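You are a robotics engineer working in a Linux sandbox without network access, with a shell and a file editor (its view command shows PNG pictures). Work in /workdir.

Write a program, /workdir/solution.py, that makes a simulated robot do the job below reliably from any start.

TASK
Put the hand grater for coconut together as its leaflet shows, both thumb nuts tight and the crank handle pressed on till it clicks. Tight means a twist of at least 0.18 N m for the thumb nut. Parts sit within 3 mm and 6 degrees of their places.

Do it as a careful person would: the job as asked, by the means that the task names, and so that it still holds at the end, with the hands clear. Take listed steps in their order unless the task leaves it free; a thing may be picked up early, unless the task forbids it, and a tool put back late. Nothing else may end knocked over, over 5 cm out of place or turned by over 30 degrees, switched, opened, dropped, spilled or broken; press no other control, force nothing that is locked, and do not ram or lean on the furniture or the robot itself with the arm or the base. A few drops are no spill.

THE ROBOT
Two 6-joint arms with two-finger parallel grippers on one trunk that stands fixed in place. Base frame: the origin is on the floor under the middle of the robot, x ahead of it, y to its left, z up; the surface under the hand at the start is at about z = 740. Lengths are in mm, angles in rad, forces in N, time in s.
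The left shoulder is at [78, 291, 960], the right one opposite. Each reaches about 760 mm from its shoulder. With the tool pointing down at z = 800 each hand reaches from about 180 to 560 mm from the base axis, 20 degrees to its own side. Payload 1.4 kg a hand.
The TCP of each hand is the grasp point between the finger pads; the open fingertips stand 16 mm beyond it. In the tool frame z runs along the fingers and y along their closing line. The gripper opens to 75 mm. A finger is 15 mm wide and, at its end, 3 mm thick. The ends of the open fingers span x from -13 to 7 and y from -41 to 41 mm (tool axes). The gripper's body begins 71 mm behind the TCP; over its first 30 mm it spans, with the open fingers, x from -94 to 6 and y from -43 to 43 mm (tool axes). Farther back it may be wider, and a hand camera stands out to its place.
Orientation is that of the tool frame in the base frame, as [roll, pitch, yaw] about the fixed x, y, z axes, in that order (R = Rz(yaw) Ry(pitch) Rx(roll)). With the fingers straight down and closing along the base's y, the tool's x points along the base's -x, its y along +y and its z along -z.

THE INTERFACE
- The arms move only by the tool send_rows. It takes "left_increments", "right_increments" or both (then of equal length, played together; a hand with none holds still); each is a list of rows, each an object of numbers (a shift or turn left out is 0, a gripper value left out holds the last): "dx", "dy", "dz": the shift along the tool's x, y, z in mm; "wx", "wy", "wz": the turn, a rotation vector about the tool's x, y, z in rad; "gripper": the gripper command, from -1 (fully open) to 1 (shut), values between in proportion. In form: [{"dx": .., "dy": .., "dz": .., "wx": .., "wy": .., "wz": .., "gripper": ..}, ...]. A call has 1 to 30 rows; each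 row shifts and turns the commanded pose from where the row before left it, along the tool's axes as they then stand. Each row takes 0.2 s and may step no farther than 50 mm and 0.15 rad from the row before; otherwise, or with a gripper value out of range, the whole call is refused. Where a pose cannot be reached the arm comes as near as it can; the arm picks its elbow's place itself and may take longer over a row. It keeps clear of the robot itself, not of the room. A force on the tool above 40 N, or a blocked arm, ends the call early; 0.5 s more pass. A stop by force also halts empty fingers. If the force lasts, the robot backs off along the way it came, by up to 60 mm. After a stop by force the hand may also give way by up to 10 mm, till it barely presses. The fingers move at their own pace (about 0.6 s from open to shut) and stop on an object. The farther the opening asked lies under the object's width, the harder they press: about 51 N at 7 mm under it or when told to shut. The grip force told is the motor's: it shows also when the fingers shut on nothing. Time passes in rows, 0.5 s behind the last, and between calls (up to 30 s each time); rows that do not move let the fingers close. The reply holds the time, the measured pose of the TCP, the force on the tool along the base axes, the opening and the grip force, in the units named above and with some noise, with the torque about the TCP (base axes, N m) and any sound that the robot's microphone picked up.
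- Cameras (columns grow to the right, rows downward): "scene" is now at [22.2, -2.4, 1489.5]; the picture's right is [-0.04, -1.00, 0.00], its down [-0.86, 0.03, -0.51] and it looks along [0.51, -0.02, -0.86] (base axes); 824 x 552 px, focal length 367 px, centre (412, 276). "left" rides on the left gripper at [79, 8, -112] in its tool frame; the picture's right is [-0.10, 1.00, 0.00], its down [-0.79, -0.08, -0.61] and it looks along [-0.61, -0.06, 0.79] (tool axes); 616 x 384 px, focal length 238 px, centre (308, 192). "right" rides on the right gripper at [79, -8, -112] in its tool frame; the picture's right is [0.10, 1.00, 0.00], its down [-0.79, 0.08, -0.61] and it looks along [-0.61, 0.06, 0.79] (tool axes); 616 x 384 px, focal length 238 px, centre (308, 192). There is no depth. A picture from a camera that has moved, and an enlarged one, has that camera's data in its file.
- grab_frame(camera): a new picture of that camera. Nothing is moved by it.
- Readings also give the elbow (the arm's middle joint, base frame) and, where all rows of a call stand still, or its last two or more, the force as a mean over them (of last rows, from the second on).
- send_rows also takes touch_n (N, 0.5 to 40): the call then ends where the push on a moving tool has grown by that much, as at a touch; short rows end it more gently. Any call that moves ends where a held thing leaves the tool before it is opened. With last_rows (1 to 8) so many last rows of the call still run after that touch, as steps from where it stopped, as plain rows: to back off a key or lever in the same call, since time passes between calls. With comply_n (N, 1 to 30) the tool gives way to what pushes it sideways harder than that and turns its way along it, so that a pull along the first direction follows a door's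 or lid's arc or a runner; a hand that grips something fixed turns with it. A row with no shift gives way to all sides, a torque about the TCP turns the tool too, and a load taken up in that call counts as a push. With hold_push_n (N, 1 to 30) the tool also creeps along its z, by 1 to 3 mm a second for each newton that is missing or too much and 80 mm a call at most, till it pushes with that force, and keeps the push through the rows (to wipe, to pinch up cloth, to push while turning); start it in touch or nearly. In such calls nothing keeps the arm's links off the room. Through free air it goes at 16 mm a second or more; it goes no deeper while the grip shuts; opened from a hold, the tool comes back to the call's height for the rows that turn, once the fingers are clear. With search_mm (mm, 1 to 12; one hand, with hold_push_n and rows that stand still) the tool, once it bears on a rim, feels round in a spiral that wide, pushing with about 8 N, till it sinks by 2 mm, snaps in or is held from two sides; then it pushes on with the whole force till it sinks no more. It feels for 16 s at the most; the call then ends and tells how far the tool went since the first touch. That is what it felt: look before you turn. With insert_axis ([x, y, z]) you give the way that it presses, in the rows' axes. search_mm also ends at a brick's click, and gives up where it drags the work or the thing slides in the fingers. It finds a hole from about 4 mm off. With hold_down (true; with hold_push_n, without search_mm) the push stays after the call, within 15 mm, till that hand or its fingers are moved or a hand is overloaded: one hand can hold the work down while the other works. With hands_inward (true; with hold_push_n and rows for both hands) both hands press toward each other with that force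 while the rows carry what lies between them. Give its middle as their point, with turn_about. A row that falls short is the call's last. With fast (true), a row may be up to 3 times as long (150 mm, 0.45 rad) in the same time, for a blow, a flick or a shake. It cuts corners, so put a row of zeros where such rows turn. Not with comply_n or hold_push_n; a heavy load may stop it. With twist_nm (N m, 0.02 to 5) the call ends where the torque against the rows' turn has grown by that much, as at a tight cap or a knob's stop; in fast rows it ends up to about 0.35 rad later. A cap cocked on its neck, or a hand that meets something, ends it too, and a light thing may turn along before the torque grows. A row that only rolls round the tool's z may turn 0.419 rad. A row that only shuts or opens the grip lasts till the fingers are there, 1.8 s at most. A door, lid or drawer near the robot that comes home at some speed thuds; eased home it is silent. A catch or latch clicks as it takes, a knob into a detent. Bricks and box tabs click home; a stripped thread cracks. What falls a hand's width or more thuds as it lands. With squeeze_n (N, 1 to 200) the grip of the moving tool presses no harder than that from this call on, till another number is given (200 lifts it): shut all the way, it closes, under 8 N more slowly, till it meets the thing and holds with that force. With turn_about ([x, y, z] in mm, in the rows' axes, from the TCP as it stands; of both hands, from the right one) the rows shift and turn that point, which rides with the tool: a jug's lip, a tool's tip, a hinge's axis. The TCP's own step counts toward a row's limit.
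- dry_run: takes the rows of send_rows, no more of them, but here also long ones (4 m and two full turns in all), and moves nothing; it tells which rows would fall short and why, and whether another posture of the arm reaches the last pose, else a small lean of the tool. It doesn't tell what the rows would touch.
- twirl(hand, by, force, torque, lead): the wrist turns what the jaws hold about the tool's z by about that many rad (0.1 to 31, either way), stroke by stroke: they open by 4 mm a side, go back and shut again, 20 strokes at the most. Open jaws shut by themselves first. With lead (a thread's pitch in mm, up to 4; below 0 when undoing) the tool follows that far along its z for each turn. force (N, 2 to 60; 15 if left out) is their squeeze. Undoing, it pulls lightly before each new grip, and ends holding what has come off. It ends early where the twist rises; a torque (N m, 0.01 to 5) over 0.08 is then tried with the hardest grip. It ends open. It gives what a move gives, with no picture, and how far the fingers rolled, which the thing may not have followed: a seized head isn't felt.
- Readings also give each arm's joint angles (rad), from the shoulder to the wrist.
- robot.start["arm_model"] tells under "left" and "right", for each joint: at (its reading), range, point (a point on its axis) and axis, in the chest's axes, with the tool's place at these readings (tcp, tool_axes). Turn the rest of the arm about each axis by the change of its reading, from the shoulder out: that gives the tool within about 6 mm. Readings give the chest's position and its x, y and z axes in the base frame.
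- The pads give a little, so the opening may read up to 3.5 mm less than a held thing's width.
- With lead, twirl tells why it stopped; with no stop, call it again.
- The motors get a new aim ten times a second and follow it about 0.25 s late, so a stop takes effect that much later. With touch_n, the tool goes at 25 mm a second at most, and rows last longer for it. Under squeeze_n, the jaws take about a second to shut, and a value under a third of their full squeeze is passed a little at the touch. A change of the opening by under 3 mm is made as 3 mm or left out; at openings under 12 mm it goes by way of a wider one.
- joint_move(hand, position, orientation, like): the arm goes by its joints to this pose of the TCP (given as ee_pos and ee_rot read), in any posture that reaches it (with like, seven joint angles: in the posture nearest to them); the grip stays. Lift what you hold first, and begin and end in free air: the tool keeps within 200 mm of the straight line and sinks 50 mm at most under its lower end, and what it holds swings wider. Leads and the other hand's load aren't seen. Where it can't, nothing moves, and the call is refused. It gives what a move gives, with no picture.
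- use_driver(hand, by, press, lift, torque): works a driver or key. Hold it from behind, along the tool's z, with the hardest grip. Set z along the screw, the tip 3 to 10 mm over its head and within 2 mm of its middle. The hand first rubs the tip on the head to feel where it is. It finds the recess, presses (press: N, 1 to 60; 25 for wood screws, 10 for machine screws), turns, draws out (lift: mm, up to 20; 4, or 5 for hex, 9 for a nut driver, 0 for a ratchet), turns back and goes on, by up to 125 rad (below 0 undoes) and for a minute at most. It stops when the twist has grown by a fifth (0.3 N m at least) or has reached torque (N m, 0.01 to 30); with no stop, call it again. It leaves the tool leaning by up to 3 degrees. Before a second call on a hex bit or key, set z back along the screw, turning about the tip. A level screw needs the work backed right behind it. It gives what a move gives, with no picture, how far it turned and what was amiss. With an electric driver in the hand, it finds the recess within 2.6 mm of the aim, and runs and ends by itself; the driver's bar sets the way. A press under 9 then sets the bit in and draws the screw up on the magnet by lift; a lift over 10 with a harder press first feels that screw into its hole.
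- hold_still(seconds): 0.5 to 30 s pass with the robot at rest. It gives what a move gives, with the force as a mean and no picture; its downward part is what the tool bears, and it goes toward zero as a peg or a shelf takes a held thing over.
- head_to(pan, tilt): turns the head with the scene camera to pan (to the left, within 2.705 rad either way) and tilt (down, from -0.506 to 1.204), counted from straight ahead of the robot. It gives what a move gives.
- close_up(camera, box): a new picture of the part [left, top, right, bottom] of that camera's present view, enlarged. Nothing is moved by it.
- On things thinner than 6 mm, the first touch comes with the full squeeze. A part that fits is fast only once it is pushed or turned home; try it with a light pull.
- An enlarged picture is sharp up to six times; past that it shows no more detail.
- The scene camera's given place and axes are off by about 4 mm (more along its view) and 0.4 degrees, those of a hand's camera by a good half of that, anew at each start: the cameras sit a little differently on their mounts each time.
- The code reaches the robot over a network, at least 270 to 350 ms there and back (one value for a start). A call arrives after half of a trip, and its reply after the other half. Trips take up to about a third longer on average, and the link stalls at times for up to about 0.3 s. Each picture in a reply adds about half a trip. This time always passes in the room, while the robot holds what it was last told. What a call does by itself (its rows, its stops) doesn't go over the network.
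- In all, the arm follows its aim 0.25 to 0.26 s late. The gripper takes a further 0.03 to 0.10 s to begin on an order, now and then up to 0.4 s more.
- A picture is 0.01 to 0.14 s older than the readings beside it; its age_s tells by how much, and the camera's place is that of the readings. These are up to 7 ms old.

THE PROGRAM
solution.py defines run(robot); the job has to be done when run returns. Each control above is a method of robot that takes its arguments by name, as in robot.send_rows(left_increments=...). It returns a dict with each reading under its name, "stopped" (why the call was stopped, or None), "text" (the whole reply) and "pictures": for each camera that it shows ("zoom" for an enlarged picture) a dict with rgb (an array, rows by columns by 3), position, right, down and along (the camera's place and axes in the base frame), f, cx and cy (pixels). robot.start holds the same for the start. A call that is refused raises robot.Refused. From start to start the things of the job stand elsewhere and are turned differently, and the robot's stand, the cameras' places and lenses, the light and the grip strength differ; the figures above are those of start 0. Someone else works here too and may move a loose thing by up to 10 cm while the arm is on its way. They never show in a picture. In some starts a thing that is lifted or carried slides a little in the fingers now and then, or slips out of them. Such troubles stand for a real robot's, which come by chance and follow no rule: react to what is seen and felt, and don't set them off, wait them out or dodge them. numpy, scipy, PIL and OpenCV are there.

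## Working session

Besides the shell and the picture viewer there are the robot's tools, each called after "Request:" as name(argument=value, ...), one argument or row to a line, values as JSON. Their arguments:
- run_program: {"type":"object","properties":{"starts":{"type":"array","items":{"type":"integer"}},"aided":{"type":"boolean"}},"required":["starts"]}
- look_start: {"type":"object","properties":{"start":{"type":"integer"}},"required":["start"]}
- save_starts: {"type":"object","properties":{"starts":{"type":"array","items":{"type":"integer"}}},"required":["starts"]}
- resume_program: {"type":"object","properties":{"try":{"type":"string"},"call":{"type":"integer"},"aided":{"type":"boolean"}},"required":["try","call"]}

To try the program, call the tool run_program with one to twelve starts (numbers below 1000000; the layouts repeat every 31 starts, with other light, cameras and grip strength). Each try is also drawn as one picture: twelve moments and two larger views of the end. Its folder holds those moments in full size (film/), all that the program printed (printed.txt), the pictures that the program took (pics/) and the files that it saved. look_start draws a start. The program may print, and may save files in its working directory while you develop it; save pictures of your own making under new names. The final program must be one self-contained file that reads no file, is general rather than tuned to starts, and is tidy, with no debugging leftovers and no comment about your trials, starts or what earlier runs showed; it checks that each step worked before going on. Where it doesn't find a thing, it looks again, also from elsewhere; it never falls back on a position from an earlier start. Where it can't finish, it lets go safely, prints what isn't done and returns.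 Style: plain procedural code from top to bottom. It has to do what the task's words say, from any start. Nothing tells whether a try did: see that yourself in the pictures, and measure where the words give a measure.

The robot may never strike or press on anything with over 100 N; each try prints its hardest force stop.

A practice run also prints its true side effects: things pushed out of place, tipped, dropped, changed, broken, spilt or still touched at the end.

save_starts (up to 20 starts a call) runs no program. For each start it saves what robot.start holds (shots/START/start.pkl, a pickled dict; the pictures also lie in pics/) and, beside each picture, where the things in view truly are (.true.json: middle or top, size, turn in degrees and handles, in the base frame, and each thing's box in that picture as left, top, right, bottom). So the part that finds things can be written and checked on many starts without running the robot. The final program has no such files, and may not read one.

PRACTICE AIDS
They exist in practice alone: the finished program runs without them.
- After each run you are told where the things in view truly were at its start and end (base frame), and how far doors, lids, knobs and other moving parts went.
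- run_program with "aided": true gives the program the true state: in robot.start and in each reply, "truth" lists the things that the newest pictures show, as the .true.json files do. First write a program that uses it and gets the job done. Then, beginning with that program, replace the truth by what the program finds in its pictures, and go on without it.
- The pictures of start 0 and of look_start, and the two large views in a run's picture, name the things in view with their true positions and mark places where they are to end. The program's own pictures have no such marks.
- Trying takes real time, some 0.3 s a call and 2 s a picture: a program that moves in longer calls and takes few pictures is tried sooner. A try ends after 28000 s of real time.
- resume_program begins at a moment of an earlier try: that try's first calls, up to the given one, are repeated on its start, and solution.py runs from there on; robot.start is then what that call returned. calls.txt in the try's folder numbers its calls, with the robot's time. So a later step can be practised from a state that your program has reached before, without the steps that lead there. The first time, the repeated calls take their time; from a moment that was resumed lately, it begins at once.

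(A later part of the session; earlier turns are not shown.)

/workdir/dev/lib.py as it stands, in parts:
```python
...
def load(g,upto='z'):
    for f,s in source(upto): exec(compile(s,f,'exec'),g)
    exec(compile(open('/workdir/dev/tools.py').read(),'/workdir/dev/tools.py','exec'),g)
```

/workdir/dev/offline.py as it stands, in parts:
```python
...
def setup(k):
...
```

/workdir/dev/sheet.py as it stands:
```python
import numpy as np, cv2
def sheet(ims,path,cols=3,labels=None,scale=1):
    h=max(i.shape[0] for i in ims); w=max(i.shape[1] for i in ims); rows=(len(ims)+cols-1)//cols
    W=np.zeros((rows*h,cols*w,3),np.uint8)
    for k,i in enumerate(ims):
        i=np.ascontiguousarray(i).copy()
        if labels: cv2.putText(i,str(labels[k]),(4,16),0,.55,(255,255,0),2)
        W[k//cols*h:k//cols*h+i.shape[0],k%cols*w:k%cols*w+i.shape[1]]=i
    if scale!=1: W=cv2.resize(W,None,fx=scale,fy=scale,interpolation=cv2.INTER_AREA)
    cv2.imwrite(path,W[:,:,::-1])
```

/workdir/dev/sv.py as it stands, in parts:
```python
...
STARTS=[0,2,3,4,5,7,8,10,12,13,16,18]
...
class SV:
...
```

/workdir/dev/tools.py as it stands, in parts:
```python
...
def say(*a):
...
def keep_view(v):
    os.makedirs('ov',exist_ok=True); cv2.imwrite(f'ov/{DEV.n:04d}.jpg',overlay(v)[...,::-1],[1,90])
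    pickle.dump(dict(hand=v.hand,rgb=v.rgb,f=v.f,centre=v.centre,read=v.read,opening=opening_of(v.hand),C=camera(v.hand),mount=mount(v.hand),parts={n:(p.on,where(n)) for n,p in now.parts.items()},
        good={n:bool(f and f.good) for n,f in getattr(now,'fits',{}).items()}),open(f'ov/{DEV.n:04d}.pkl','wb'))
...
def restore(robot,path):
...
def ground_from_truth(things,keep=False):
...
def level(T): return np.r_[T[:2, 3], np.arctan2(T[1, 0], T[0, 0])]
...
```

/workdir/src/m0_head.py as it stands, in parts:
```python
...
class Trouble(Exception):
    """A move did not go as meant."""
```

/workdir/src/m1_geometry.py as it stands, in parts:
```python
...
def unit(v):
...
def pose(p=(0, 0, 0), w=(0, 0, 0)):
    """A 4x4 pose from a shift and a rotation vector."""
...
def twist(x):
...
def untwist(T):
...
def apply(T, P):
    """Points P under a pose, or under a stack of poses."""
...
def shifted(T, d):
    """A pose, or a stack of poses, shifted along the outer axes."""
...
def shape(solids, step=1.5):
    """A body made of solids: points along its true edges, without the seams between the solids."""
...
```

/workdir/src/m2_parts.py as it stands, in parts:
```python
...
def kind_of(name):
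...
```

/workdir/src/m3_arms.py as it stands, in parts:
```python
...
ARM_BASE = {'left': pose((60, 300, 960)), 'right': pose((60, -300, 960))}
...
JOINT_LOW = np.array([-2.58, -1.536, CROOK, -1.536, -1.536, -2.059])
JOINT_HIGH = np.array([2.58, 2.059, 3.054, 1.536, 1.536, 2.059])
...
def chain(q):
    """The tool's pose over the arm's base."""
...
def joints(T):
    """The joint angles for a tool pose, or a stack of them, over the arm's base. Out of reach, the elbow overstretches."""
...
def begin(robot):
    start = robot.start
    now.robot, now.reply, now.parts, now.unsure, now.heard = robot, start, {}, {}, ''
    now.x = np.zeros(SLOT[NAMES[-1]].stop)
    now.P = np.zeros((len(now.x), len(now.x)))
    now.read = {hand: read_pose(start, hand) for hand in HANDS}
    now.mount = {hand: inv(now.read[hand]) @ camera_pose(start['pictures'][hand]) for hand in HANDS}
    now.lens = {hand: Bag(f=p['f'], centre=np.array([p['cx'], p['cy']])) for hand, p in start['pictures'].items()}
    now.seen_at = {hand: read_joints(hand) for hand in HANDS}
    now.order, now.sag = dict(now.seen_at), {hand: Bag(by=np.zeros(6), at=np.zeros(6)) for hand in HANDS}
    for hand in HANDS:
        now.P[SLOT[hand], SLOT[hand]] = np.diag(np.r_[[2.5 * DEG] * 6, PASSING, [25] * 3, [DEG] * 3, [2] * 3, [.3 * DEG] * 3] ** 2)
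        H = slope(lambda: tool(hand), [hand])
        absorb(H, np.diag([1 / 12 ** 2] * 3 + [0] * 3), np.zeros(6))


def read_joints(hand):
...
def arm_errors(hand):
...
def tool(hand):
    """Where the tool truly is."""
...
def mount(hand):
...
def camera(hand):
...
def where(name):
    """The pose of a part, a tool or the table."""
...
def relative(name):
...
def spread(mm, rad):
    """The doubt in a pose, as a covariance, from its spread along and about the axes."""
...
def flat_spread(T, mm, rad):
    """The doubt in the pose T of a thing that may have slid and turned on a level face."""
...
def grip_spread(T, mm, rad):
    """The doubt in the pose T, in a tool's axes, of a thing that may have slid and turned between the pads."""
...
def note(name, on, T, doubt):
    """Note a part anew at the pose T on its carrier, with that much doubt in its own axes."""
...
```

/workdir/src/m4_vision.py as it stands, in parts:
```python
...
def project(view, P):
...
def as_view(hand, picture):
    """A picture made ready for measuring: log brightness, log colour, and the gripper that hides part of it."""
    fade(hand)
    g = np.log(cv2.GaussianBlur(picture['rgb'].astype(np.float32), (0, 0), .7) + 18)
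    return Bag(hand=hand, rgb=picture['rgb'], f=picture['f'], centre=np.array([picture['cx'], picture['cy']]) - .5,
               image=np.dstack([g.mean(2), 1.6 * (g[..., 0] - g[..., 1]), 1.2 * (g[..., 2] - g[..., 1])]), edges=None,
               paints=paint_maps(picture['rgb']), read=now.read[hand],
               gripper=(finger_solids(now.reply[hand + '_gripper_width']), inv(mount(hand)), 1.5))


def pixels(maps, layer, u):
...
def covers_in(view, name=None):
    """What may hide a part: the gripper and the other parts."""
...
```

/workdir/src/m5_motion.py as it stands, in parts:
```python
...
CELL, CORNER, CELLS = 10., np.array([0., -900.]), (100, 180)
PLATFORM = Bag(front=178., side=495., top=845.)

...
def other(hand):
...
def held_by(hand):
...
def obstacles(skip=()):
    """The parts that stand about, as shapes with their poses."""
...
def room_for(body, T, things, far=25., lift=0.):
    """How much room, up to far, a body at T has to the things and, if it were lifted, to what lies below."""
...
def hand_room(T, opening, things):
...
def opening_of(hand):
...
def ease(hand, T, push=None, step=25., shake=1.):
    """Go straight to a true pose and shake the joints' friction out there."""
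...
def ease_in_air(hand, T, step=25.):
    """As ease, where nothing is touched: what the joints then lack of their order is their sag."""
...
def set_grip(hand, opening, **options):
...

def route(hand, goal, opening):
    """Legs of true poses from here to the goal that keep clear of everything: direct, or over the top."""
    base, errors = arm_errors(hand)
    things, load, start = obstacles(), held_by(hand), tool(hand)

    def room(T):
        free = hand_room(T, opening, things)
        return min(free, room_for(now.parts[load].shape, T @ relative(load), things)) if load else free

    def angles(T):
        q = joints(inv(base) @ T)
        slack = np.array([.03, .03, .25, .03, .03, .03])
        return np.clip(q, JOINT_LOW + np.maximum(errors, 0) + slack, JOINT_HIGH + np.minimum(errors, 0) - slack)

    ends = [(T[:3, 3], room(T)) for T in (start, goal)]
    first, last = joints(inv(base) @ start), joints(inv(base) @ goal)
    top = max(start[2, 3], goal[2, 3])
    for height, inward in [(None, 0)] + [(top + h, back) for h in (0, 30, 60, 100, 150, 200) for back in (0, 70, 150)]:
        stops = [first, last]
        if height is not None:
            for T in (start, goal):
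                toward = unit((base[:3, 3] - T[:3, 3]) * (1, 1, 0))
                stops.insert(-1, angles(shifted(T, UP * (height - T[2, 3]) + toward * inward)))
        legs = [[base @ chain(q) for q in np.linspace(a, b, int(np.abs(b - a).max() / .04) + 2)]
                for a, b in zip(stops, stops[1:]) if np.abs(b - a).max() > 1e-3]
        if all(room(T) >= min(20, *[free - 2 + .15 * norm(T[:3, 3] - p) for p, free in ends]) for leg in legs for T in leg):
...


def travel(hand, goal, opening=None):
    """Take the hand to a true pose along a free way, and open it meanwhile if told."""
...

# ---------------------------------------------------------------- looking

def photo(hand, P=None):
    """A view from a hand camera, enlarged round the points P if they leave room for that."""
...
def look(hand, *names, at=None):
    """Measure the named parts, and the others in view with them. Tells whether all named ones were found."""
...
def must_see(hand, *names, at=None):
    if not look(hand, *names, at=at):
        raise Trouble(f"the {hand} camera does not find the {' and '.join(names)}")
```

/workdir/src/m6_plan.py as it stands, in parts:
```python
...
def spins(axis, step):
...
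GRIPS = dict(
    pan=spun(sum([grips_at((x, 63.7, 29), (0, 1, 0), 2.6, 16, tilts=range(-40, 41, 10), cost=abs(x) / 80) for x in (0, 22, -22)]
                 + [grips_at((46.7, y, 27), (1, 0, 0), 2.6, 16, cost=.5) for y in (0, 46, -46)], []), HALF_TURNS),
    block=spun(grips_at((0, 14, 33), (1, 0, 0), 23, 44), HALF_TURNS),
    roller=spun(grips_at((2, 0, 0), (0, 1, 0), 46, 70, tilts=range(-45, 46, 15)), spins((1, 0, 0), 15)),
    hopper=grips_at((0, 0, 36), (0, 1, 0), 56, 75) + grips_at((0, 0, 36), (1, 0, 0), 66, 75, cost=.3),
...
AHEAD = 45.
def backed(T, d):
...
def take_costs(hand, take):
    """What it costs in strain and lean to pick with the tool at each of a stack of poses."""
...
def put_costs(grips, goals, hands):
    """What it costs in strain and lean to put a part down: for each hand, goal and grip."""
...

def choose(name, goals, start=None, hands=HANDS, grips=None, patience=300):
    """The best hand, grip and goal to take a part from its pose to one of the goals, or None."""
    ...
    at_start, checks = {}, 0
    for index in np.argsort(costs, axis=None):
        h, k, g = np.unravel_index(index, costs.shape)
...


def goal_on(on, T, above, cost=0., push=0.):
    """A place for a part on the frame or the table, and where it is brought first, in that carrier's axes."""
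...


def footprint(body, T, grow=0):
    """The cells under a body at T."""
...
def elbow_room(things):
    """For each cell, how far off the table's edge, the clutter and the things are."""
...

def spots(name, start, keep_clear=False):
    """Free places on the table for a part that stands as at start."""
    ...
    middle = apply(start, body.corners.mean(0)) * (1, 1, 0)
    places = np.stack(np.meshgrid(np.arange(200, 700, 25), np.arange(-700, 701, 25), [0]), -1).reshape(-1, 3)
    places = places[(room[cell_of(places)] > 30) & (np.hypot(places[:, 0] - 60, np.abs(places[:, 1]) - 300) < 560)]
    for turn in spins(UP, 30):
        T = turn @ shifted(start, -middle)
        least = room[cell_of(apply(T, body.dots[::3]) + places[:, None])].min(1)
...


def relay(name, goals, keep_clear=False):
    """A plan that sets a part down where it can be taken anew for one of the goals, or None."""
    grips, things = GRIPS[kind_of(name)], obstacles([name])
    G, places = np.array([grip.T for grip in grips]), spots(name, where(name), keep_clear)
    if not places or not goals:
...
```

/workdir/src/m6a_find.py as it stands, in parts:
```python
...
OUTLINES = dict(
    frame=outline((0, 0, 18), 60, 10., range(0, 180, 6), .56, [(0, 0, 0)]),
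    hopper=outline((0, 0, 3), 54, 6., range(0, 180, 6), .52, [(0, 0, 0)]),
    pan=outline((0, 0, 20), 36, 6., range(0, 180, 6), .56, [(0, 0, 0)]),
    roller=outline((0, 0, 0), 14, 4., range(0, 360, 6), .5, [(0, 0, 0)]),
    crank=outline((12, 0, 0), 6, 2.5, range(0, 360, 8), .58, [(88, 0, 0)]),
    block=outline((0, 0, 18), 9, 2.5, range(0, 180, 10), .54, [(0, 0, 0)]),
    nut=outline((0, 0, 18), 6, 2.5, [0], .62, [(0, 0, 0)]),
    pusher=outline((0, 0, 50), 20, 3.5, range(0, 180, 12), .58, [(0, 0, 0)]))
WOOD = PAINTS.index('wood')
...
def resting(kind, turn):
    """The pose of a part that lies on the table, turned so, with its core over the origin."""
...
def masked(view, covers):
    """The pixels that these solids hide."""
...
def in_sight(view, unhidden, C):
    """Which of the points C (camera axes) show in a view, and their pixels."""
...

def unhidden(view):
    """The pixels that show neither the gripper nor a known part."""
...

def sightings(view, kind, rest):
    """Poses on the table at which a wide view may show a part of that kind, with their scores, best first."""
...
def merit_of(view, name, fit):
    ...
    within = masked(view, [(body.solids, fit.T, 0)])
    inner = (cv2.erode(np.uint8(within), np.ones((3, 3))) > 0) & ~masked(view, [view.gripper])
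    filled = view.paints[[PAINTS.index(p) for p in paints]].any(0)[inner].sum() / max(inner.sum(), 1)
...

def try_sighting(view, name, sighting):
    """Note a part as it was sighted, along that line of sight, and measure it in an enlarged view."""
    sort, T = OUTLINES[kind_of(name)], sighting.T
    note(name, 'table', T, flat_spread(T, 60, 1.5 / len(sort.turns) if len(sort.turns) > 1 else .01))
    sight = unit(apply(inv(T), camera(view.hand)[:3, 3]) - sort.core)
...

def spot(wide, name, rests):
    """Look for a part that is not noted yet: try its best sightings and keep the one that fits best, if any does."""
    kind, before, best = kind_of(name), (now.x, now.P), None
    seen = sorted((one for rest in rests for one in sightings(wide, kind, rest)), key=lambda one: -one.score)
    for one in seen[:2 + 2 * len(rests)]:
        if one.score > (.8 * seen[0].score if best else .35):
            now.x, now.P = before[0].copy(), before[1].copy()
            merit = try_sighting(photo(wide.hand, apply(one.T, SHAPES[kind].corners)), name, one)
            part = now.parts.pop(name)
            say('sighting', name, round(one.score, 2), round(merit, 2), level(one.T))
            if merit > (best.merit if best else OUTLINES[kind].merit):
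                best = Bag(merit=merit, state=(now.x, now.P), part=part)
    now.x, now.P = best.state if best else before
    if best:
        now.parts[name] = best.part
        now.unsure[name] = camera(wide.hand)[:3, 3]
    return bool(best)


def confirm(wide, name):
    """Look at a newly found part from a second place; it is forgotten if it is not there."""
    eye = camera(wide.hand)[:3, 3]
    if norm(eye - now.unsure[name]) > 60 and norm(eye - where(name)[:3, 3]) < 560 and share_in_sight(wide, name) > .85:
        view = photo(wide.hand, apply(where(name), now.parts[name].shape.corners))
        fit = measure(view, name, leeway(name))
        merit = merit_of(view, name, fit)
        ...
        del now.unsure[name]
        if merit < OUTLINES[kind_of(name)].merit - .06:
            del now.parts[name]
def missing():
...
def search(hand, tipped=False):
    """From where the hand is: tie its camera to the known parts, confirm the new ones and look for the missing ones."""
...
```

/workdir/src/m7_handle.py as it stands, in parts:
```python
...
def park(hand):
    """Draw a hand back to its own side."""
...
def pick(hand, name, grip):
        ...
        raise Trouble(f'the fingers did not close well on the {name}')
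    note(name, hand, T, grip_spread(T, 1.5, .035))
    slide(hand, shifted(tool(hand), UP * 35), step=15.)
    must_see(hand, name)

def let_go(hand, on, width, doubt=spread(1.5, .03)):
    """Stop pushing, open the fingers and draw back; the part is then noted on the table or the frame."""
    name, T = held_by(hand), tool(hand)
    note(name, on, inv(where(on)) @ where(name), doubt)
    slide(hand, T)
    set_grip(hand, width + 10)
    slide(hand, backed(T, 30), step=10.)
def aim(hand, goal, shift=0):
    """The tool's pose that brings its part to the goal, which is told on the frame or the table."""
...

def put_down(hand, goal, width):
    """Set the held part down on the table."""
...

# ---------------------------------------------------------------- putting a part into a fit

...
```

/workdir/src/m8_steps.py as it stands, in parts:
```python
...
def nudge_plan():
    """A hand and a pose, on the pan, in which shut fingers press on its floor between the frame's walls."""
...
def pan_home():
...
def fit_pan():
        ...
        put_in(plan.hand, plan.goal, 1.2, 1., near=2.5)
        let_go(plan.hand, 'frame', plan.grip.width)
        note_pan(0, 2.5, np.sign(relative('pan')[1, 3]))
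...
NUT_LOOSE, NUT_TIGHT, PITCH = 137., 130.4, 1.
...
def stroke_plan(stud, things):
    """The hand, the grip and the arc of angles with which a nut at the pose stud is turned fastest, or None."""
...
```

```bash
cd /workdir; python - <<'E'
s=open('src/m6a_find.py').read()
a=s.index("def spot("); b=s.index("def confirm(")
s=s[:a]+'''def spot(wide, name, rests):
    """Look for a part that is not noted yet: try its best sightings, the best also turned, and keep what fits best."""
    sort, before, best = OUTLINES[kind_of(name)], (now.x, now.P), None
    seen = sorted((one for rest in rests for one in sightings(wide, kind_of(name), rest)), key=lambda one: -one.score)
    poses = [one.T for one in seen[:2 + 2 * len(rests)] if one.score > max(.33, .8 * seen[0].score)]
    for T in poses + [None]:
        if T is None:
            if not best or len(sort.turns) == 1:
                break
            core = apply(best.part.pose, sort.core)
            T = shifted(pose(w=UP * sort.turns.stop / 2 * DEG) @ shifted(best.part.pose, -core), core)
        now.x, now.P = before[0].copy(), before[1].copy()
        merit = try_sighting(photo(wide.hand, apply(T, SHAPES[kind_of(name)].corners)), name, T)
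        part = now.parts.pop(name)
        say('sighting', name, round(merit, 2), level(T))
        if merit > (best.merit if best else sort.merit):
            best = Bag(merit=merit, state=(now.x, now.P), part=part)
    now.x, now.P = best.state if best else before
    if best:
        now.parts[name] = best.part
        now.unsure[name] = camera(wide.hand)[:3, 3]
    return bool(best)


'''+s[b:]
s=s.replace("def try_sighting(view, name, sighting):","def try_sighting(view, name, T):").replace("    sort, T = OUTLINES[kind_of(name)], sighting.T\n","    sort = OUTLINES[kind_of(name)]\n")
s=s.replace("6), .56, [(0, 0, 0)]),\n    hopper","6), .6, [(0, 0, 0)]),\n    hopper").replace("6), .52,","6), .54,").replace("6), .56,","6), .61,").replace("8), .58,","8), .62,").replace("[0], .62","[0], .58").replace("12), .58","12), .59")
s=s.replace("if merit < OUTLINES[kind_of(name)].merit - .06:","if merit < OUTLINES[kind_of(name)].merit - .1:")
s+='''

def map_table(views):
    """From the views of the survey: which cells are bare table, and how high other things may stand on the rest."""
    shown, bare = np.zeros(CELLS), np.zeros(CELLS)
    for view in views:
        base, errors = ARM_BASE[view.hand] @ twist(now.x[SLOT[view.hand]][12:18]), now.x[SLOT[view.hand]][:6]
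        back = inv(base @ chain(joints(inv(ARM_BASE[view.hand]) @ view.read) + errors) @ mount(view.hand))
        parts = masked(view, [(part.shape.solids, back @ where(name), 0) for name, part in now.parts.items()])
        covered = cv2.dilate(np.uint8(parts | gripper_pixels(view)), np.ones((7, 7))) > 0
        C = apply(back, CELL_MIDDLES)
        shows, u = in_sight(view, ~covered, C)
        shows &= norm(C, axis=-1) < 750
        shown += shows
        bare += shows & pixels(cv2.erode(np.uint8(view.paints[WOOD] | covered), np.ones((5, 5)))[None], 0, u)
    under = np.any([footprint(part.shape, where(name), 1) for name, part in now.parts.items()], 0)
    sure = cv2.morphologyEx(np.uint8(under | (bare >= np.maximum(2, .7 * shown))), cv2.MORPH_OPEN, np.ones((4, 4)))
    pieces = cv2.connectedComponents(sure | under)[1]
    top = hull(np.isin(pieces, pieces[under]))
    clutter = top & ~under & (bare < np.maximum(1, .3 * shown))
    clutter = cv2.dilate(cv2.morphologyEx(np.uint8(clutter), cv2.MORPH_OPEN, np.ones((2, 2))), np.ones((3, 3))) * ~under
    depth = cv2.distanceTransform(clutter, cv2.DIST_L2, 5) * CELL
    now.ground = TABLE + (clutter > 0) * np.clip(80 + 1.5 * (depth - 50), 80, 200)
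    now.table = top & (clutter == 0) & (cv2.dilate(np.uint8(hull(under)), np.ones((15, 15))) > 0) & (hull(under) | (sure > 0))
    return shown, bare, top


def hull(cells):
    return cv2.fillConvexPoly(np.zeros(CELLS, np.uint8), cv2.convexHull(cv2.findNonZero(np.uint8(cells))), 1) > 0
'''
a=s.index("def unhidden("); b=s.index("def sightings(")
s=s[:a]+'''def gripper_pixels(view):
    mask = masked(view, [view.gripper])
    mask[int(.7 * len(mask)):, int(.3 * mask.shape[1]):int(.74 * mask.shape[1])] = True
    return mask


def unhidden(view):
    """The pixels that show neither the gripper nor a known part."""
    return cv2.dilate(np.uint8(masked(view, covers_in(view)) | gripper_pixels(view)), np.ones((3, 3))) == 0


'''+s[b:]
open('src/m6a_find.py','w').write(s)
s=open('src/m5_motion.py').read()
s=s.replace("PLATFORM = Bag(","CELL_MIDDLES = np.dstack([*(CORNER[:, None, None] + CELL * (np.indices(CELLS) + .5)), np.full(CELLS, TABLE)])\nPLATFORM = Bag(",1)
open('src/m5_motion.py','w').write(s)
E
cat > tmp/f8.py <<'E'
exec(open('/workdir/dev/sv.py').read())
ims=[];lab=[]
for k in STARTS:
    r=SV(k); restore(r,f'tmp/ck{1000+k}.pkl'); views=pickle.load(open(f'tmp/views{k}.pkl','rb'))
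    ground_from_truth(r.things); tg=now.ground>TABLE+8
    shown,bare,top=map_table(views)
    im=np.zeros((*CELLS,3),np.uint8); im[shown>0]=50; im[bare>0]=(90,70,30); im[top]=(150,120,70); im[now.table]=(90,190,90); m=now.ground>TABLE; im[m]=np.c_[np.clip((now.ground[m]-TABLE)*1.2+60,0,255),0*now.ground[m],0*now.ground[m]]
    im[np.any([footprint(p.shape,where(n)) for n,p in now.parts.items()],0)]=(0,90,255)
    im=cv2.resize(im,None,fx=2.7,fy=2.7,interpolation=cv2.INTER_NEAREST); c=cv2.findContours(cv2.resize(np.uint8(tg),None,fx=2.7,fy=2.7,interpolation=cv2.INTER_NEAREST),cv2.RETR_LIST,1)[0]; cv2.drawContours(im,c,-1,(255,255,255))
    ims.append(im[::-1,::-1].copy()); lab.append(str(k))
sheet(ims,'tmp/a.png',3,lab)
E
python tmp/f8.py
```

```text
(no output)
```

View /workdir/tmp/a.png

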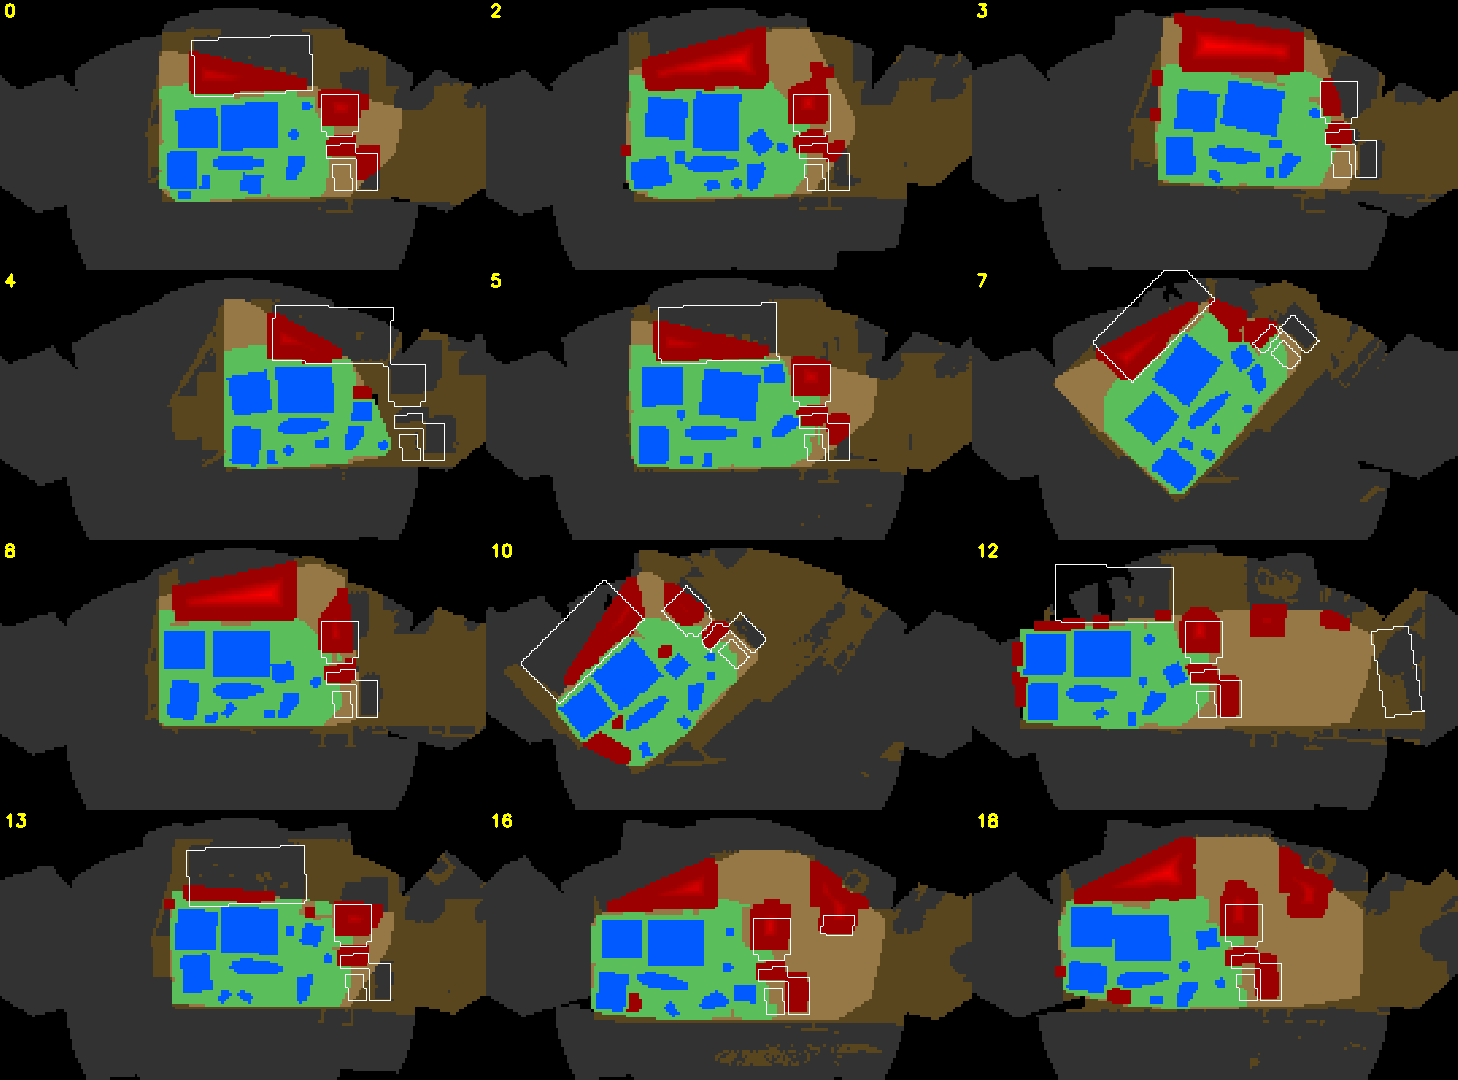

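```bash
cd /workdir; python - <<'E'
s=open('src/m6a_find.py').read()
a=s.index("        bare += shows &"); b=s.index("def hull(")
s=s[:a]+'''        smooth = norm(np.gradient(view.image[..., 0]), axis=0) < .055
        bare += shows & pixels(cv2.erode(np.uint8(view.paints[WOOD] & smooth | covered), np.ones((5, 5)))[None], 0, u)
    under = np.any([footprint(part.shape, where(name), 1) for name, part in now.parts.items()], 0)
    clear = under | (bare >= np.maximum(1, .35 * shown))
    top = cv2.boxPoints(cv2.minAreaRect(cv2.findNonZero(cv2.morphologyEx(np.uint8(clear), cv2.MORPH_OPEN, np.ones((6, 6))) | under)))
    top = cv2.erode(cv2.fillConvexPoly(np.zeros(CELLS, np.uint8), np.int32(top.round()), 1), np.ones((3, 3))) > 0
    clutter = cv2.morphologyEx(np.uint8(top & ~clear), cv2.MORPH_OPEN, np.ones((2, 2)))
    clutter = cv2.morphologyEx(clutter, cv2.MORPH_CLOSE, np.ones((3, 3))) * ~under
    depth = cv2.distanceTransform(clutter, cv2.DIST_L2, 5) * CELL
    now.ground = TABLE + clutter * np.clip(1.5 * depth, 80, 200)
    now.table = (clutter == 0) & (hull(under) | (bare >= np.maximum(2, .7 * shown)) & (cv2.dilate(np.uint8(hull(under)), np.ones((13, 13))) > 0))
    return shown, bare, top


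'''+s[b:]
open('src/m6a_find.py','w').write(s)
E
python tmp/f8.py
```

```text
(no output)
```

View /workdir/tmp/a.png

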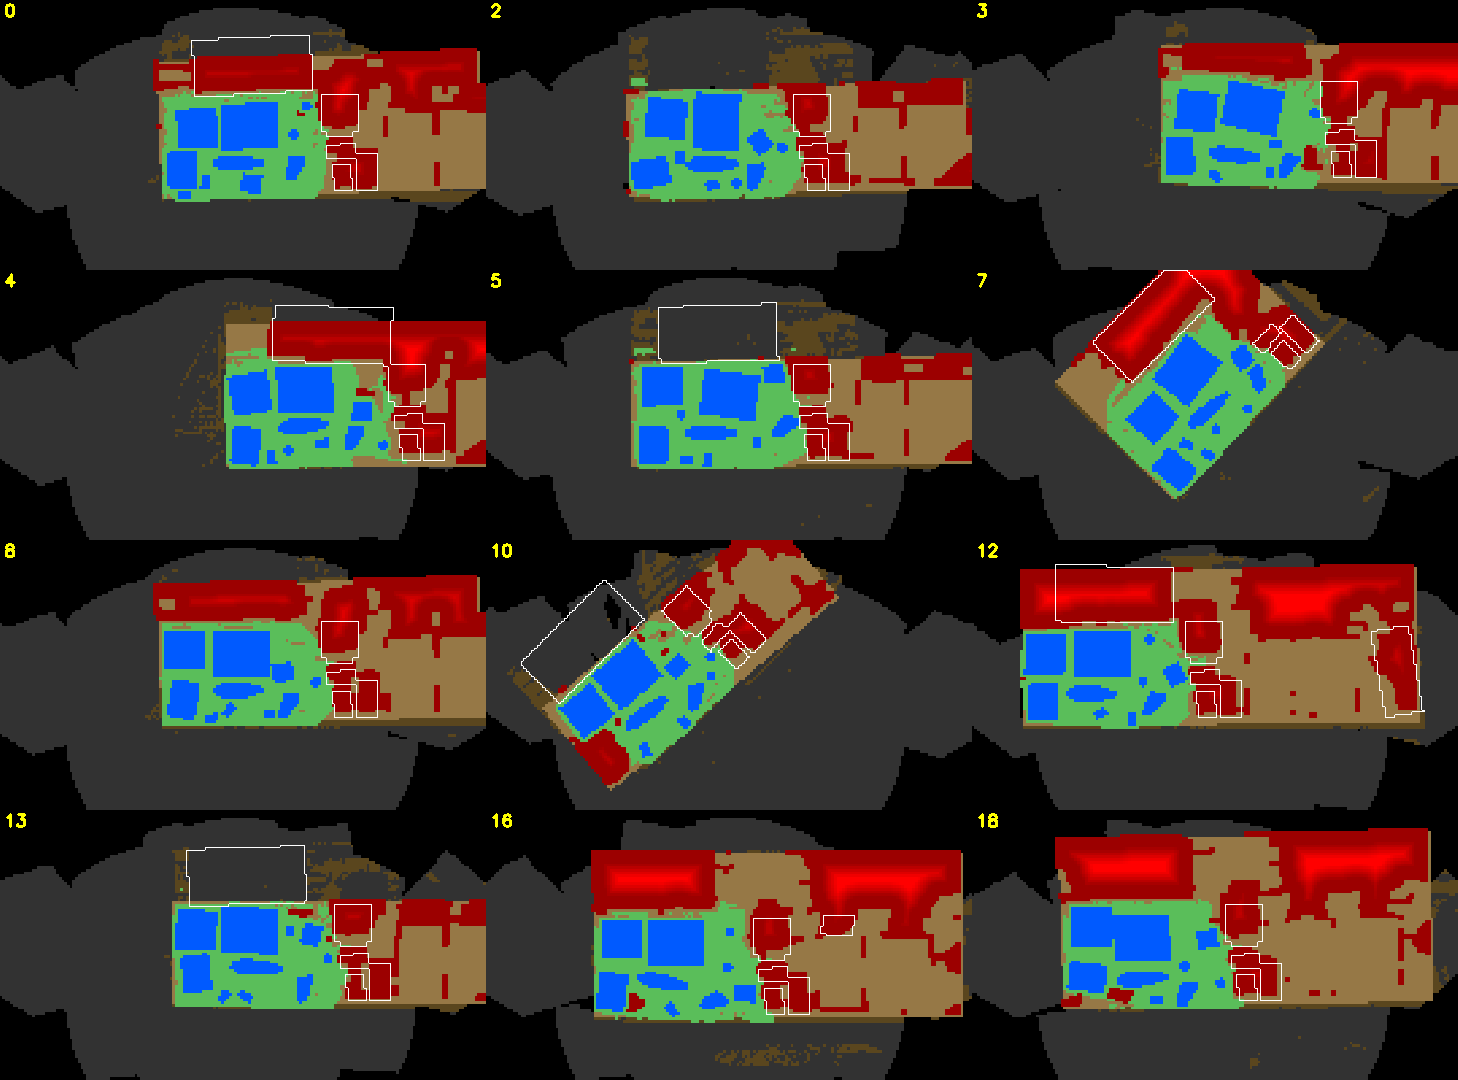

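```bash
cd /workdir; python - <<'E'
s=open('src/m6a_find.py').read()
a=s.index("def map_table("); 
s=s[:a]+'''def hull(points):
    """The cells within the hull of points that are given in cells, column first."""
    return cv2.fillConvexPoly(np.zeros(CELLS, np.uint8), cv2.convexHull(np.int32(np.round(points))), 1) > 0


def morph(cells, how, size):
    return cv2.morphologyEx(np.uint8(cells), how, np.ones((size, size))) > 0


def map_table(views):
    """From the views of the survey: which cells are bare table, and how high other things may stand on the rest."""
    shown, bare = np.zeros(CELLS), np.zeros(CELLS)
    for view in views:
        steady = now.x[SLOT[view.hand]]
        back = inv(ARM_BASE[view.hand] @ twist(steady[12:18]) @ chain(view.joints + steady[:6]) @ mount(view.hand))
        parts = masked(view, [(part.shape.solids, back @ where(name), 0) for name, part in now.parts.items()])
        covered = morph(parts | gripper_pixels(view), cv2.MORPH_DILATE, 7)
        plain = view.paints[WOOD] & (norm(np.gradient(view.image[..., 0]), axis=0) < .065)
        C = apply(back, CELL_MIDDLES)
        shows, u = in_sight(view, ~covered, C)
        shows &= norm(C, axis=-1) < 750
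        shown += shows
        bare += shows & pixels(morph(plain | covered, cv2.MORPH_ERODE, 5)[None], 0, u)
    under = np.any([footprint(part.shape, where(name), 1) for name, part in now.parts.items()], 0)
    clear = under | (bare >= np.maximum(1, .35 * shown))
    corners = cv2.boxPoints(cv2.minAreaRect(np.argwhere(morph(clear, cv2.MORPH_OPEN, 6) | under)[:, ::-1].astype(np.int32)))
    across = unit(min(corners[1] - corners[0], corners[2] - corners[1], key=norm))
    across *= np.sign(across @ (corners.mean(0) + CORNER[::-1] / CELL))
    top = morph(hull(np.r_[corners, corners + 30 * across]), cv2.MORPH_ERODE, 3)
    clutter = morph(morph(top & ~clear, cv2.MORPH_CLOSE, 3) & ~under, cv2.MORPH_OPEN, 3)
    now.ground = TABLE + clutter * np.clip(1.5 * CELL * cv2.distanceTransform(np.uint8(clutter), cv2.DIST_L2, 5), 80, 200)
    between = hull(np.argwhere(under)[:, ::-1])
    beside = morph(between, cv2.MORPH_DILATE, 13) & morph(bare >= np.maximum(2, .7 * shown), cv2.MORPH_CLOSE, 3)
    now.table = (between | beside) & ~clutter
    return shown, bare, top


# ---------------------------------------------------------------- surveying the table

def viewpoint(hand, inward, out, roll):
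    """A pose high over the table: turned inward and rolled by these angles, and near (0) or far (1)."""
    side = 1 if hand == 'right' else -1
    return ARM_BASE[hand] @ chain([side * inward * DEG, .1 + .28 * out, 1.55 - .28 * out, 1.44, 0, side * roll * DEG])


def seen_well(hand, T, P):
    """How well the hand's camera would see points with the tool at T, from 0 to 1."""
    lens, C = now.lens[hand], apply(inv(T @ mount(hand)), P)
    u = np.abs(project(lens, C) - lens.centre * (1, .72)) / lens.centre
    behind_hand = (project(lens, C)[..., 1] > lens.centre[1] * (.72 + 1.6 * u[..., 0])) & (u[..., 0] < .5)
    return ((C[..., 2] > 20) & (u < (.88, .6)).all(-1) & ~behind_hand) * np.clip((600 - norm(C, axis=-1)) / 200, 0, 1)


def survey(first=(), near=None):
    """Look from the given places, then from those that show most of what is still wanted, till all parts are sure."""
    places = [(hand, viewpoint(hand, inward, out, roll)) for hand in HANDS
              for inward in (-25, 0, 25, 50) for out in (0, 1) for roll in (-95, 0, 95)]
    views, first, seen, hand = [], list(first), np.zeros(CELLS), None
    while first or missing() or now.unsure:
        if len(views) > 24:
            raise Trouble(f"the {' and '.join(missing() + list(now.unsure))} cannot be found")
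        if first:
            hand, T = first.pop(0)
        else:
            known = np.array([where(name)[:3, 3] for name in now.parts] if near is None else [near]).reshape(-1, 3)
            off = norm(CELL_MIDDLES[:, :, None, :2] - known[:, :2], axis=-1).min(-1, initial=600)
            wanted = (np.exp(-(off / 150) ** 2) + .01) * .3 ** seen * bool(missing())

            def gain(place):
                sure = sum(seen_well(*place, where(name)[:3, 3]) for name, eye in now.unsure.items()
                           if norm((place[1] @ mount(place[0]))[:3, 3] - eye) > 80)
                return (np.sum(wanted * seen_well(*place, CELL_MIDDLES)) / (wanted.sum() + 1e-9) + sure / 3) * (1 if place[0] == hand else .8)

            hand, T = places.pop(int(np.argmax([gain(place) for place in places])))
        park(other(hand))
        travel(hand, T, None if held_by(hand) else 0)
        views.append(search(hand, tipped=near is not None))
        seen += seen_well(hand, T, CELL_MIDDLES)
        say('view', hand, 'missing', missing(), 'unsure', list(now.unsure))
    return views
'''
s=s.replace("cv2.dilate(np.uint8(masked(view, covers_in(view)) | gripper_pixels(view)), np.ones((3, 3))) == 0","~morph(masked(view, covers_in(view)) | gripper_pixels(view), cv2.MORPH_DILATE, 3)")
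s=s.replace("(cv2.erode(np.uint8(within), np.ones((3, 3))) > 0)","morph(within, cv2.MORPH_ERODE, 3)")
open('src/m6a_find.py','w').write(s)
s=open('src/m4_vision.py').read()
s=s.replace("read=now.read[hand],","joints=read_joints(hand),")
open('src/m4_vision.py','w').write(s)
s=open('dev/tools.py').read()
s=s.replace("read=v.read,","read=now.read[v.hand],")
open('dev/tools.py','w').write(s)
s=open('tmp/f8.py').read()
s=s.replace("    ground_from_truth","    for v in views: v.joints=joints(inv(ARM_BASE[v.hand])@v.read)\n    ground_from_truth").replace("2.7","2")
open('tmp/f8.py','w').write(s)
E
python tmp/f8.py
```

```text
(no output)
```

View /workdir/tmp/a.png

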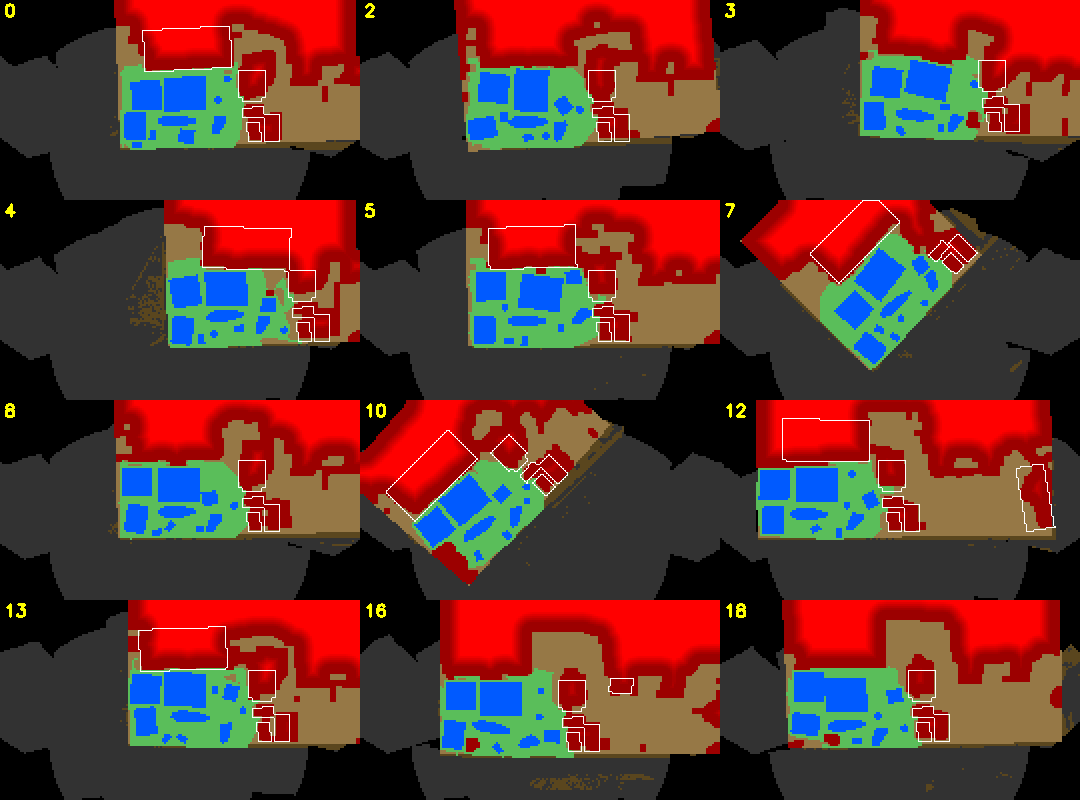

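```bash
cd /workdir; python - <<'E'
import re
s=open('src/m6a_find.py').read()
s=s.replace("    return shown, bare, top\n","")
open('src/m6a_find.py','w').write(s)

s=open('src/m5_motion.py').read()
a=s.index("def route(hand"); b=s.index("    ends = [(T[:3, 3], room(T))")
s=s[:a]+'''def within_reach(hand, T):
    """True joint angles that come near a pose and stay off their limits."""
    base, errors = arm_errors(hand)
    slack = np.array([.03, .03, .25, .03, .03, .03])
    return np.clip(joints(inv(base) @ T), JOINT_LOW + np.maximum(errors, 0) + slack, JOINT_HIGH + np.minimum(errors, 0) - slack)


def route(hand, goal, opening):
    """Legs of true poses from here to the goal that keep clear of everything: direct, or over the top."""
    base, things, load, start = arm_errors(hand)[0], obstacles(), held_by(hand), tool(hand)

    def room(T):
        free = hand_room(T, opening, things)
        return min(free, room_for(now.parts[load].shape, T @ relative(load), things)) if load else free

'''+s[b:]
s=s.replace("stops.insert(-1, angles(shifted(","stops.insert(-1, within_reach(hand, shifted(")
s=s.replace('''# ---------------------------------------------------------------- looking
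''','''def hover(hand, T, opening=None):
    """Take the hand to a place well over a pose, if there is one; from there it sees whether anything has moved."""
    high = arm_errors(hand)[0] @ chain(within_reach(hand, shifted(T, UP * 70)))
    if high[2, 3] > T[2, 3] + 25 and hand_room(high, opening or opening_of(hand), obstacles()) > 20:
        travel(hand, high, opening)
        return True
    return False


# ---------------------------------------------------------------- looking
''')
s=s.replace('''    if not look(hand, *names, at=at):
        raise Trouble(f"the {hand} camera does not find the {' and '.join(names)}")''','''    if not look(hand, *names, at=at):
        now.lost |= {n for n in names if not (now.fits[n] and now.fits[n].good)}
        raise Trouble(f"the {hand} camera does not find the {' and '.join(now.lost)}")''')
open('src/m5_motion.py','w').write(s)

s=open('src/m3_arms.py').read()
s=s.replace("    now.robot, now.reply, now.parts, now.unsure, now.heard = robot, start, {}, {}, ''\n","    now.robot, now.reply, now.heard = robot, start, ''\n    now.parts, now.unsure, now.lost, now.grip = {}, {}, set(), {}\n")
open('src/m3_arms.py','w').write(s)

s=open('src/m6_plan.py').read()
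a=s.index("def choose("); b=s.index("def goal_on(")
s=s[:a]+'''def choose(name, goals, start=None, patience=300):
    """The best hand, grip and goal to take a part from its pose, or from start, to one of the goals, or None."""
    hands, grips, things, best = HANDS, GRIPS[kind_of(name)], obstacles([name]), None
    at_start, checks, holder = {}, 0, now.parts[name].on
    if not goals:
        return None
    if holder in HANDS and start is None:
        hands, grips, at_start = [holder], [Bag(**{**vars(now.grip[holder]), 'T': inv(relative(name))})], {0: 0}
    start = where(name) if start is None else start
    take = start @ np.array([grip.T for grip in grips])
    costs = put_costs(grips, goals, hands) + (0 if at_start else np.array([take_costs(hand, take) for hand in hands])[:, None])
'''+s[s.index("    for index in np.argsort(costs, axis=None):"):]
a=s.index("def spots("); b=s.index("    places = np.stack(np.meshgrid(np.arange(200")
s=s[:a]+'''def spots(name):
    """Free places on the table for a part."""
    body, found = now.parts[name].shape, []
    room = elbow_room(obstacles([name]))
    start = resting(kind_of(name), OUTLINES[kind_of(name)].rests[0])
    middle = apply(where(name), OUTLINES[kind_of(name)].core) * (1, 1, 0)
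'''+s[b:]
s=s.replace("T = turn @ shifted(start, -middle)","T = turn @ start").replace("def relay(name, goals, keep_clear=False):","def relay(name, goals):").replace("spots(name, where(name), keep_clear)","spots(name)")
s=s.replace("np.arange(200, 700, 25), np.arange(-700, 701, 25)","np.arange(200, 700, 20), np.arange(-700, 701, 20)").replace("for turn in spins(UP, 30):\n        T = turn @ start","for turn in spins(UP, 20):\n        T = turn @ start")
open('src/m6_plan.py','w').write(s)

s=open('src/m7_handle.py').read()
s=s.replace('''    park(other(hand))
    travel(hand, backed(where(name) @ grip.T, AHEAD), grip.opening)
''','''    park(other(hand))
    if hover(hand, backed(where(name) @ grip.T, AHEAD), grip.opening):
        must_see(hand, name)
    travel(hand, backed(where(name) @ grip.T, AHEAD), grip.opening)
''')
s=s.replace("    note(name, hand, T, grip_spread(T, 1.5, .035))\n","    now.grip[hand] = grip\n    note(name, hand, T, grip_spread(T, 1.5, .035))\n")
s=s.replace("def let_go(hand, on, width, doubt=spread(1.5, .03)):","def let_go(hand, on):").replace("@ where(name), doubt)","@ where(name), spread(1.5, .03))").replace("set_grip(hand, width + 10)","set_grip(hand, now.grip[hand].width + 10)")
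a=s.index("def put_down("); b=s.index("# ---------------------------------------------------------------- putting a part into a fit")
s=s[:a]+'''def put_down(hand, goal):
    """Set the held part down on the table."""
    name = held_by(hand)
    travel(hand, aim(hand, goal, goal.above))
    look(hand, name)
    ease_in_air(hand, aim(hand, goal, UP * 8), step=12.)
    look(hand, name)
    ease(hand, aim(hand, goal), -UP * 2.5, step=6.)
    look(hand, name)
    let_go(hand, 'table')
    T = shifted(goal.pose, (where(name)[:3, 3] - goal.pose[:3, 3]) * (1, 1, 0))
    note(name, 'table', T, flat_spread(T, 2.5, .04))


def fetch(name, goals):
    """Have a part in hand for one of the goals. Where no grip suits both ends, set it down elsewhere first."""
    for _ in range(4):
        direct = choose(name, goals())
        plan = direct or relay(name, goals())
        if not plan:
            break
        say('PLAN' if direct else 'RELAY', name, plan.hand, round(plan.cost, 2), untwist(plan.grip.T), untwist(plan.goal.pose))
        if held_by(plan.hand) != name:
            pick(plan.hand, name, plan.grip)
        if direct:
            return plan
        put_down(plan.hand, plan.goal)
        must_see(plan.hand, name)
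    raise Trouble(f'no grip takes the {name} to its place')


'''+s[b:]
open('src/m7_handle.py','w').write(s)
s=open('src/m8_steps.py').read()
s=s.replace("let_go(plan.hand, 'frame', plan.grip.width)","let_go(plan.hand, 'frame')")
open('src/m8_steps.py','w').write(s)
E
cat > tmp/p1.py <<'E'
exec(open('/workdir/dev/offline.py').read())
def say(*a): pass
def virtual(name,goals):
    s=''
    for _ in range(3):
        t=time.time(); p=choose(name,goals())
        if p:
            G=p.goal; note(name,'frame',inv(where('frame'))@G.T,spread(.1,.001)); return s+f'{p.hand[0]}{p.cost:.1f}'
        p=relay(name,goals())
        if not p: return s+'FAIL'
        s+=f'({p.hand[0]}{p.cost:.0f})'; note(name,'table',p.goal.T,spread(.1,.001))
    return s+'LOOP'
for k in map(int,sys.argv[1].split(',')):
    t0=time.time()
    if len(sys.argv)>2:
        exec(open('/workdir/dev/sv.py').read()); say=lambda *a:0
        r=SV(k); restore(r,f'tmp/ck{1000+k}.pkl'); views=pickle.load(open(f'tmp/views{k}.pkl','rb'))
        for v in views: v.joints=joints(inv(ARM_BASE[v.hand])@v.read)
        if missing(): continue
        map_table(views)
    else: setup(k)
    s=f'{k:2d} '+virtual('pan',pan_goals); p=nudge_plan(); s+=' nudge '+(f'{p.hand[0]}{p.cost:.1f}' if p else 'FAIL'); note('pan','frame',pan_home(),spread(.1,.001))
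    for n,g in (('block 1',block_goals),('block 2',block_goals),('roller',roller_goals),('hopper',hopper_goals),('nut 1',nut_goals),('nut 2',nut_goals),('crank',crank_goals),('pusher',pusher_goals)):
        v=virtual(n,g); s+=f' {n[:2]} '+v
        if 'nut' in n and 'FAIL' not in v:
            p=stroke_plan(where('frame')@pose((*relative(n)[:2,3],NUT_TIGHT)),obstacles([n])); s+=f' [{p.hand[0]}{p.first-p.last}]' if p else ' [FAIL]'
    print(s,'%.0fs'%(time.time()-t0),flush=True)
E
time (python tmp/p1.py 0,1,2,3,4,5,6,7,8,9 & python tmp/p1.py 10,11,12,13,14,15,16,17,18,19; wait)
```

```text
 0 l1.4 nudge r1.2 bl r0.8 bl (l1)l0.9 ro r1.3 ho l1.9 nu r1.2 [l150] nu r1.7 [r60] cr r1.3 pu l2.2 3s
10 FAIL nudge FAIL bl (l1)l0.4 bl l0.5 ro l1.1 ho l0.3 nu l0.5 [l150] nu l1.3 [FAIL] cr l1.3 pu l1.1 5s
 1 l1.2 nudge l0.6 bl (l1)l0.6 bl l1.4 ro l1.0 ho l1.1 nu r1.3 [l150] nu r1.7 [r60] cr r1.6 pu r1.7 3s
 2 l1.6 nudge l1.0 bl l0.7 bl FAIL ro r1.7 ho l1.8 nu r0.9 [r145] nu l2.7 [l55] cr l1.3 pu l1.8 2s
11 l1.1 nudge l0.7 bl l0.8 bl r1.4 ro l1.4 ho l1.6 nu r1.8 [l150] nu l2.6 [r60] cr r1.4 pu FAIL 3s
 3 r1.2 nudge r0.7 bl r1.0 bl (r2)r1.6 ro r1.6 ho r2.7 nu r1.4 [l120] nu r1.7 [r60] cr r1.4 pu r1.8 2s
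12 l1.2 nudge l0.6 bl l0.6 bl (l1)l0.8 ro l1.3 ho l1.8 nu l1.3 [l120] nu l1.7 [l45] cr l1.3 pu l1.7 3s
 4 r1.3 nudge r0.5 bl (r1)r0.5 bl r0.6 ro r1.2 ho (r2)r1.0 nu r0.7 [r130] nu r1.4 [r45] cr r1.3 pu r1.3 3s
13 l1.4 nudge r0.7 bl r0.9 bl l0.9 ro r1.6 ho l2.1 nu r1.4 [l145] nu r1.7 [r60] cr r1.4 pu r1.8 2s
 5 l1.2 nudge l0.7 bl r0.8 bl (l1)l0.8 ro r1.5 ho l1.6 nu l0.8 [l150] nu r1.7 [r70] cr r1.3 pu FAIL 3s
14 l1.2 nudge l0.4 bl l1.0 bl l1.4 ro l1.0 ho l0.5 nu l0.4 [l150] nu l1.2 [r75] cr l1.2 pu l1.3 2s
 6 l1.4 nudge l0.7 bl l1.6 bl (l2)r1.5 ro l1.6 ho l1.2 nu l1.2 [l150] nu r2.5 [r60] cr r1.7 pu l1.7 2s
15 l1.2 nudge l0.7 bl (l1)l0.8 bl (l2)r1.2 ro l1.5 ho l1.7 nu l1.3 [l150] nu r2.0 [r60] cr r1.4 pu l1.8 3s
16 l1.1 nudge l0.5 bl l1.2 bl (l1)l0.5 ro l1.0 ho l0.6 nu l0.5 [l150] nu l1.3 [l80] cr l1.5 pu l1.2 3s
17 l1.3 nudge r0.5 bl r0.7 bl FAIL ro r0.8 ho l1.3 nu r0.9 [l150] nu r0.9 [r85] cr r1.7 pu r1.2 3s
18 l1.2 nudge l0.5 bl l0.7 bl l0.7 ro l1.0 ho FAIL nu l0.5 [l150] nu l1.2 [l125] cr l1.5 pu l1.3 2s
 7 (l2)r1.6 nudge FAIL bl (l2)l1.7 bl FAIL ro l5.0 ho l1.8 nu l1.2 [l135] nu FAIL cr FAIL pu (r5)l2.3 10s
19 r1.2 nudge r0.7 bl r0.6 bl r1.4 ro r1.1 ho l2.3 nu l1.4 [l135] nu r1.6 [r65] cr r1.2 pu r3.1 2s
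 8 l1.7 nudge l0.9 bl r1.2 bl l1.1 ro l2.8 ho l2.1 nu l1.1 [l140] nu r2.2 [r55] cr r1.4 pu l2.2 2s
 9 l1.2 nudge r0.5 bl r0.5 bl r0.9 ro r1.0 ho l2.1 nu r0.9 [l150] nu FAIL cr r1.4 pu r1.4 3s/workdir/src/m6_plan.py:49: RuntimeWarning: overflow encountered in exp
  return np.where(room > .04, 1.5 * np.exp(-room / .12), np.inf)
/workdir/src/m6_plan.py:49: RuntimeWarning: overflow encountered in exp
  return np.where(room > .04, 1.5 * np.exp(-room / .12), np.inf)

real	0m32.989s
user	0m59.224s
sys	0m1.830s
```

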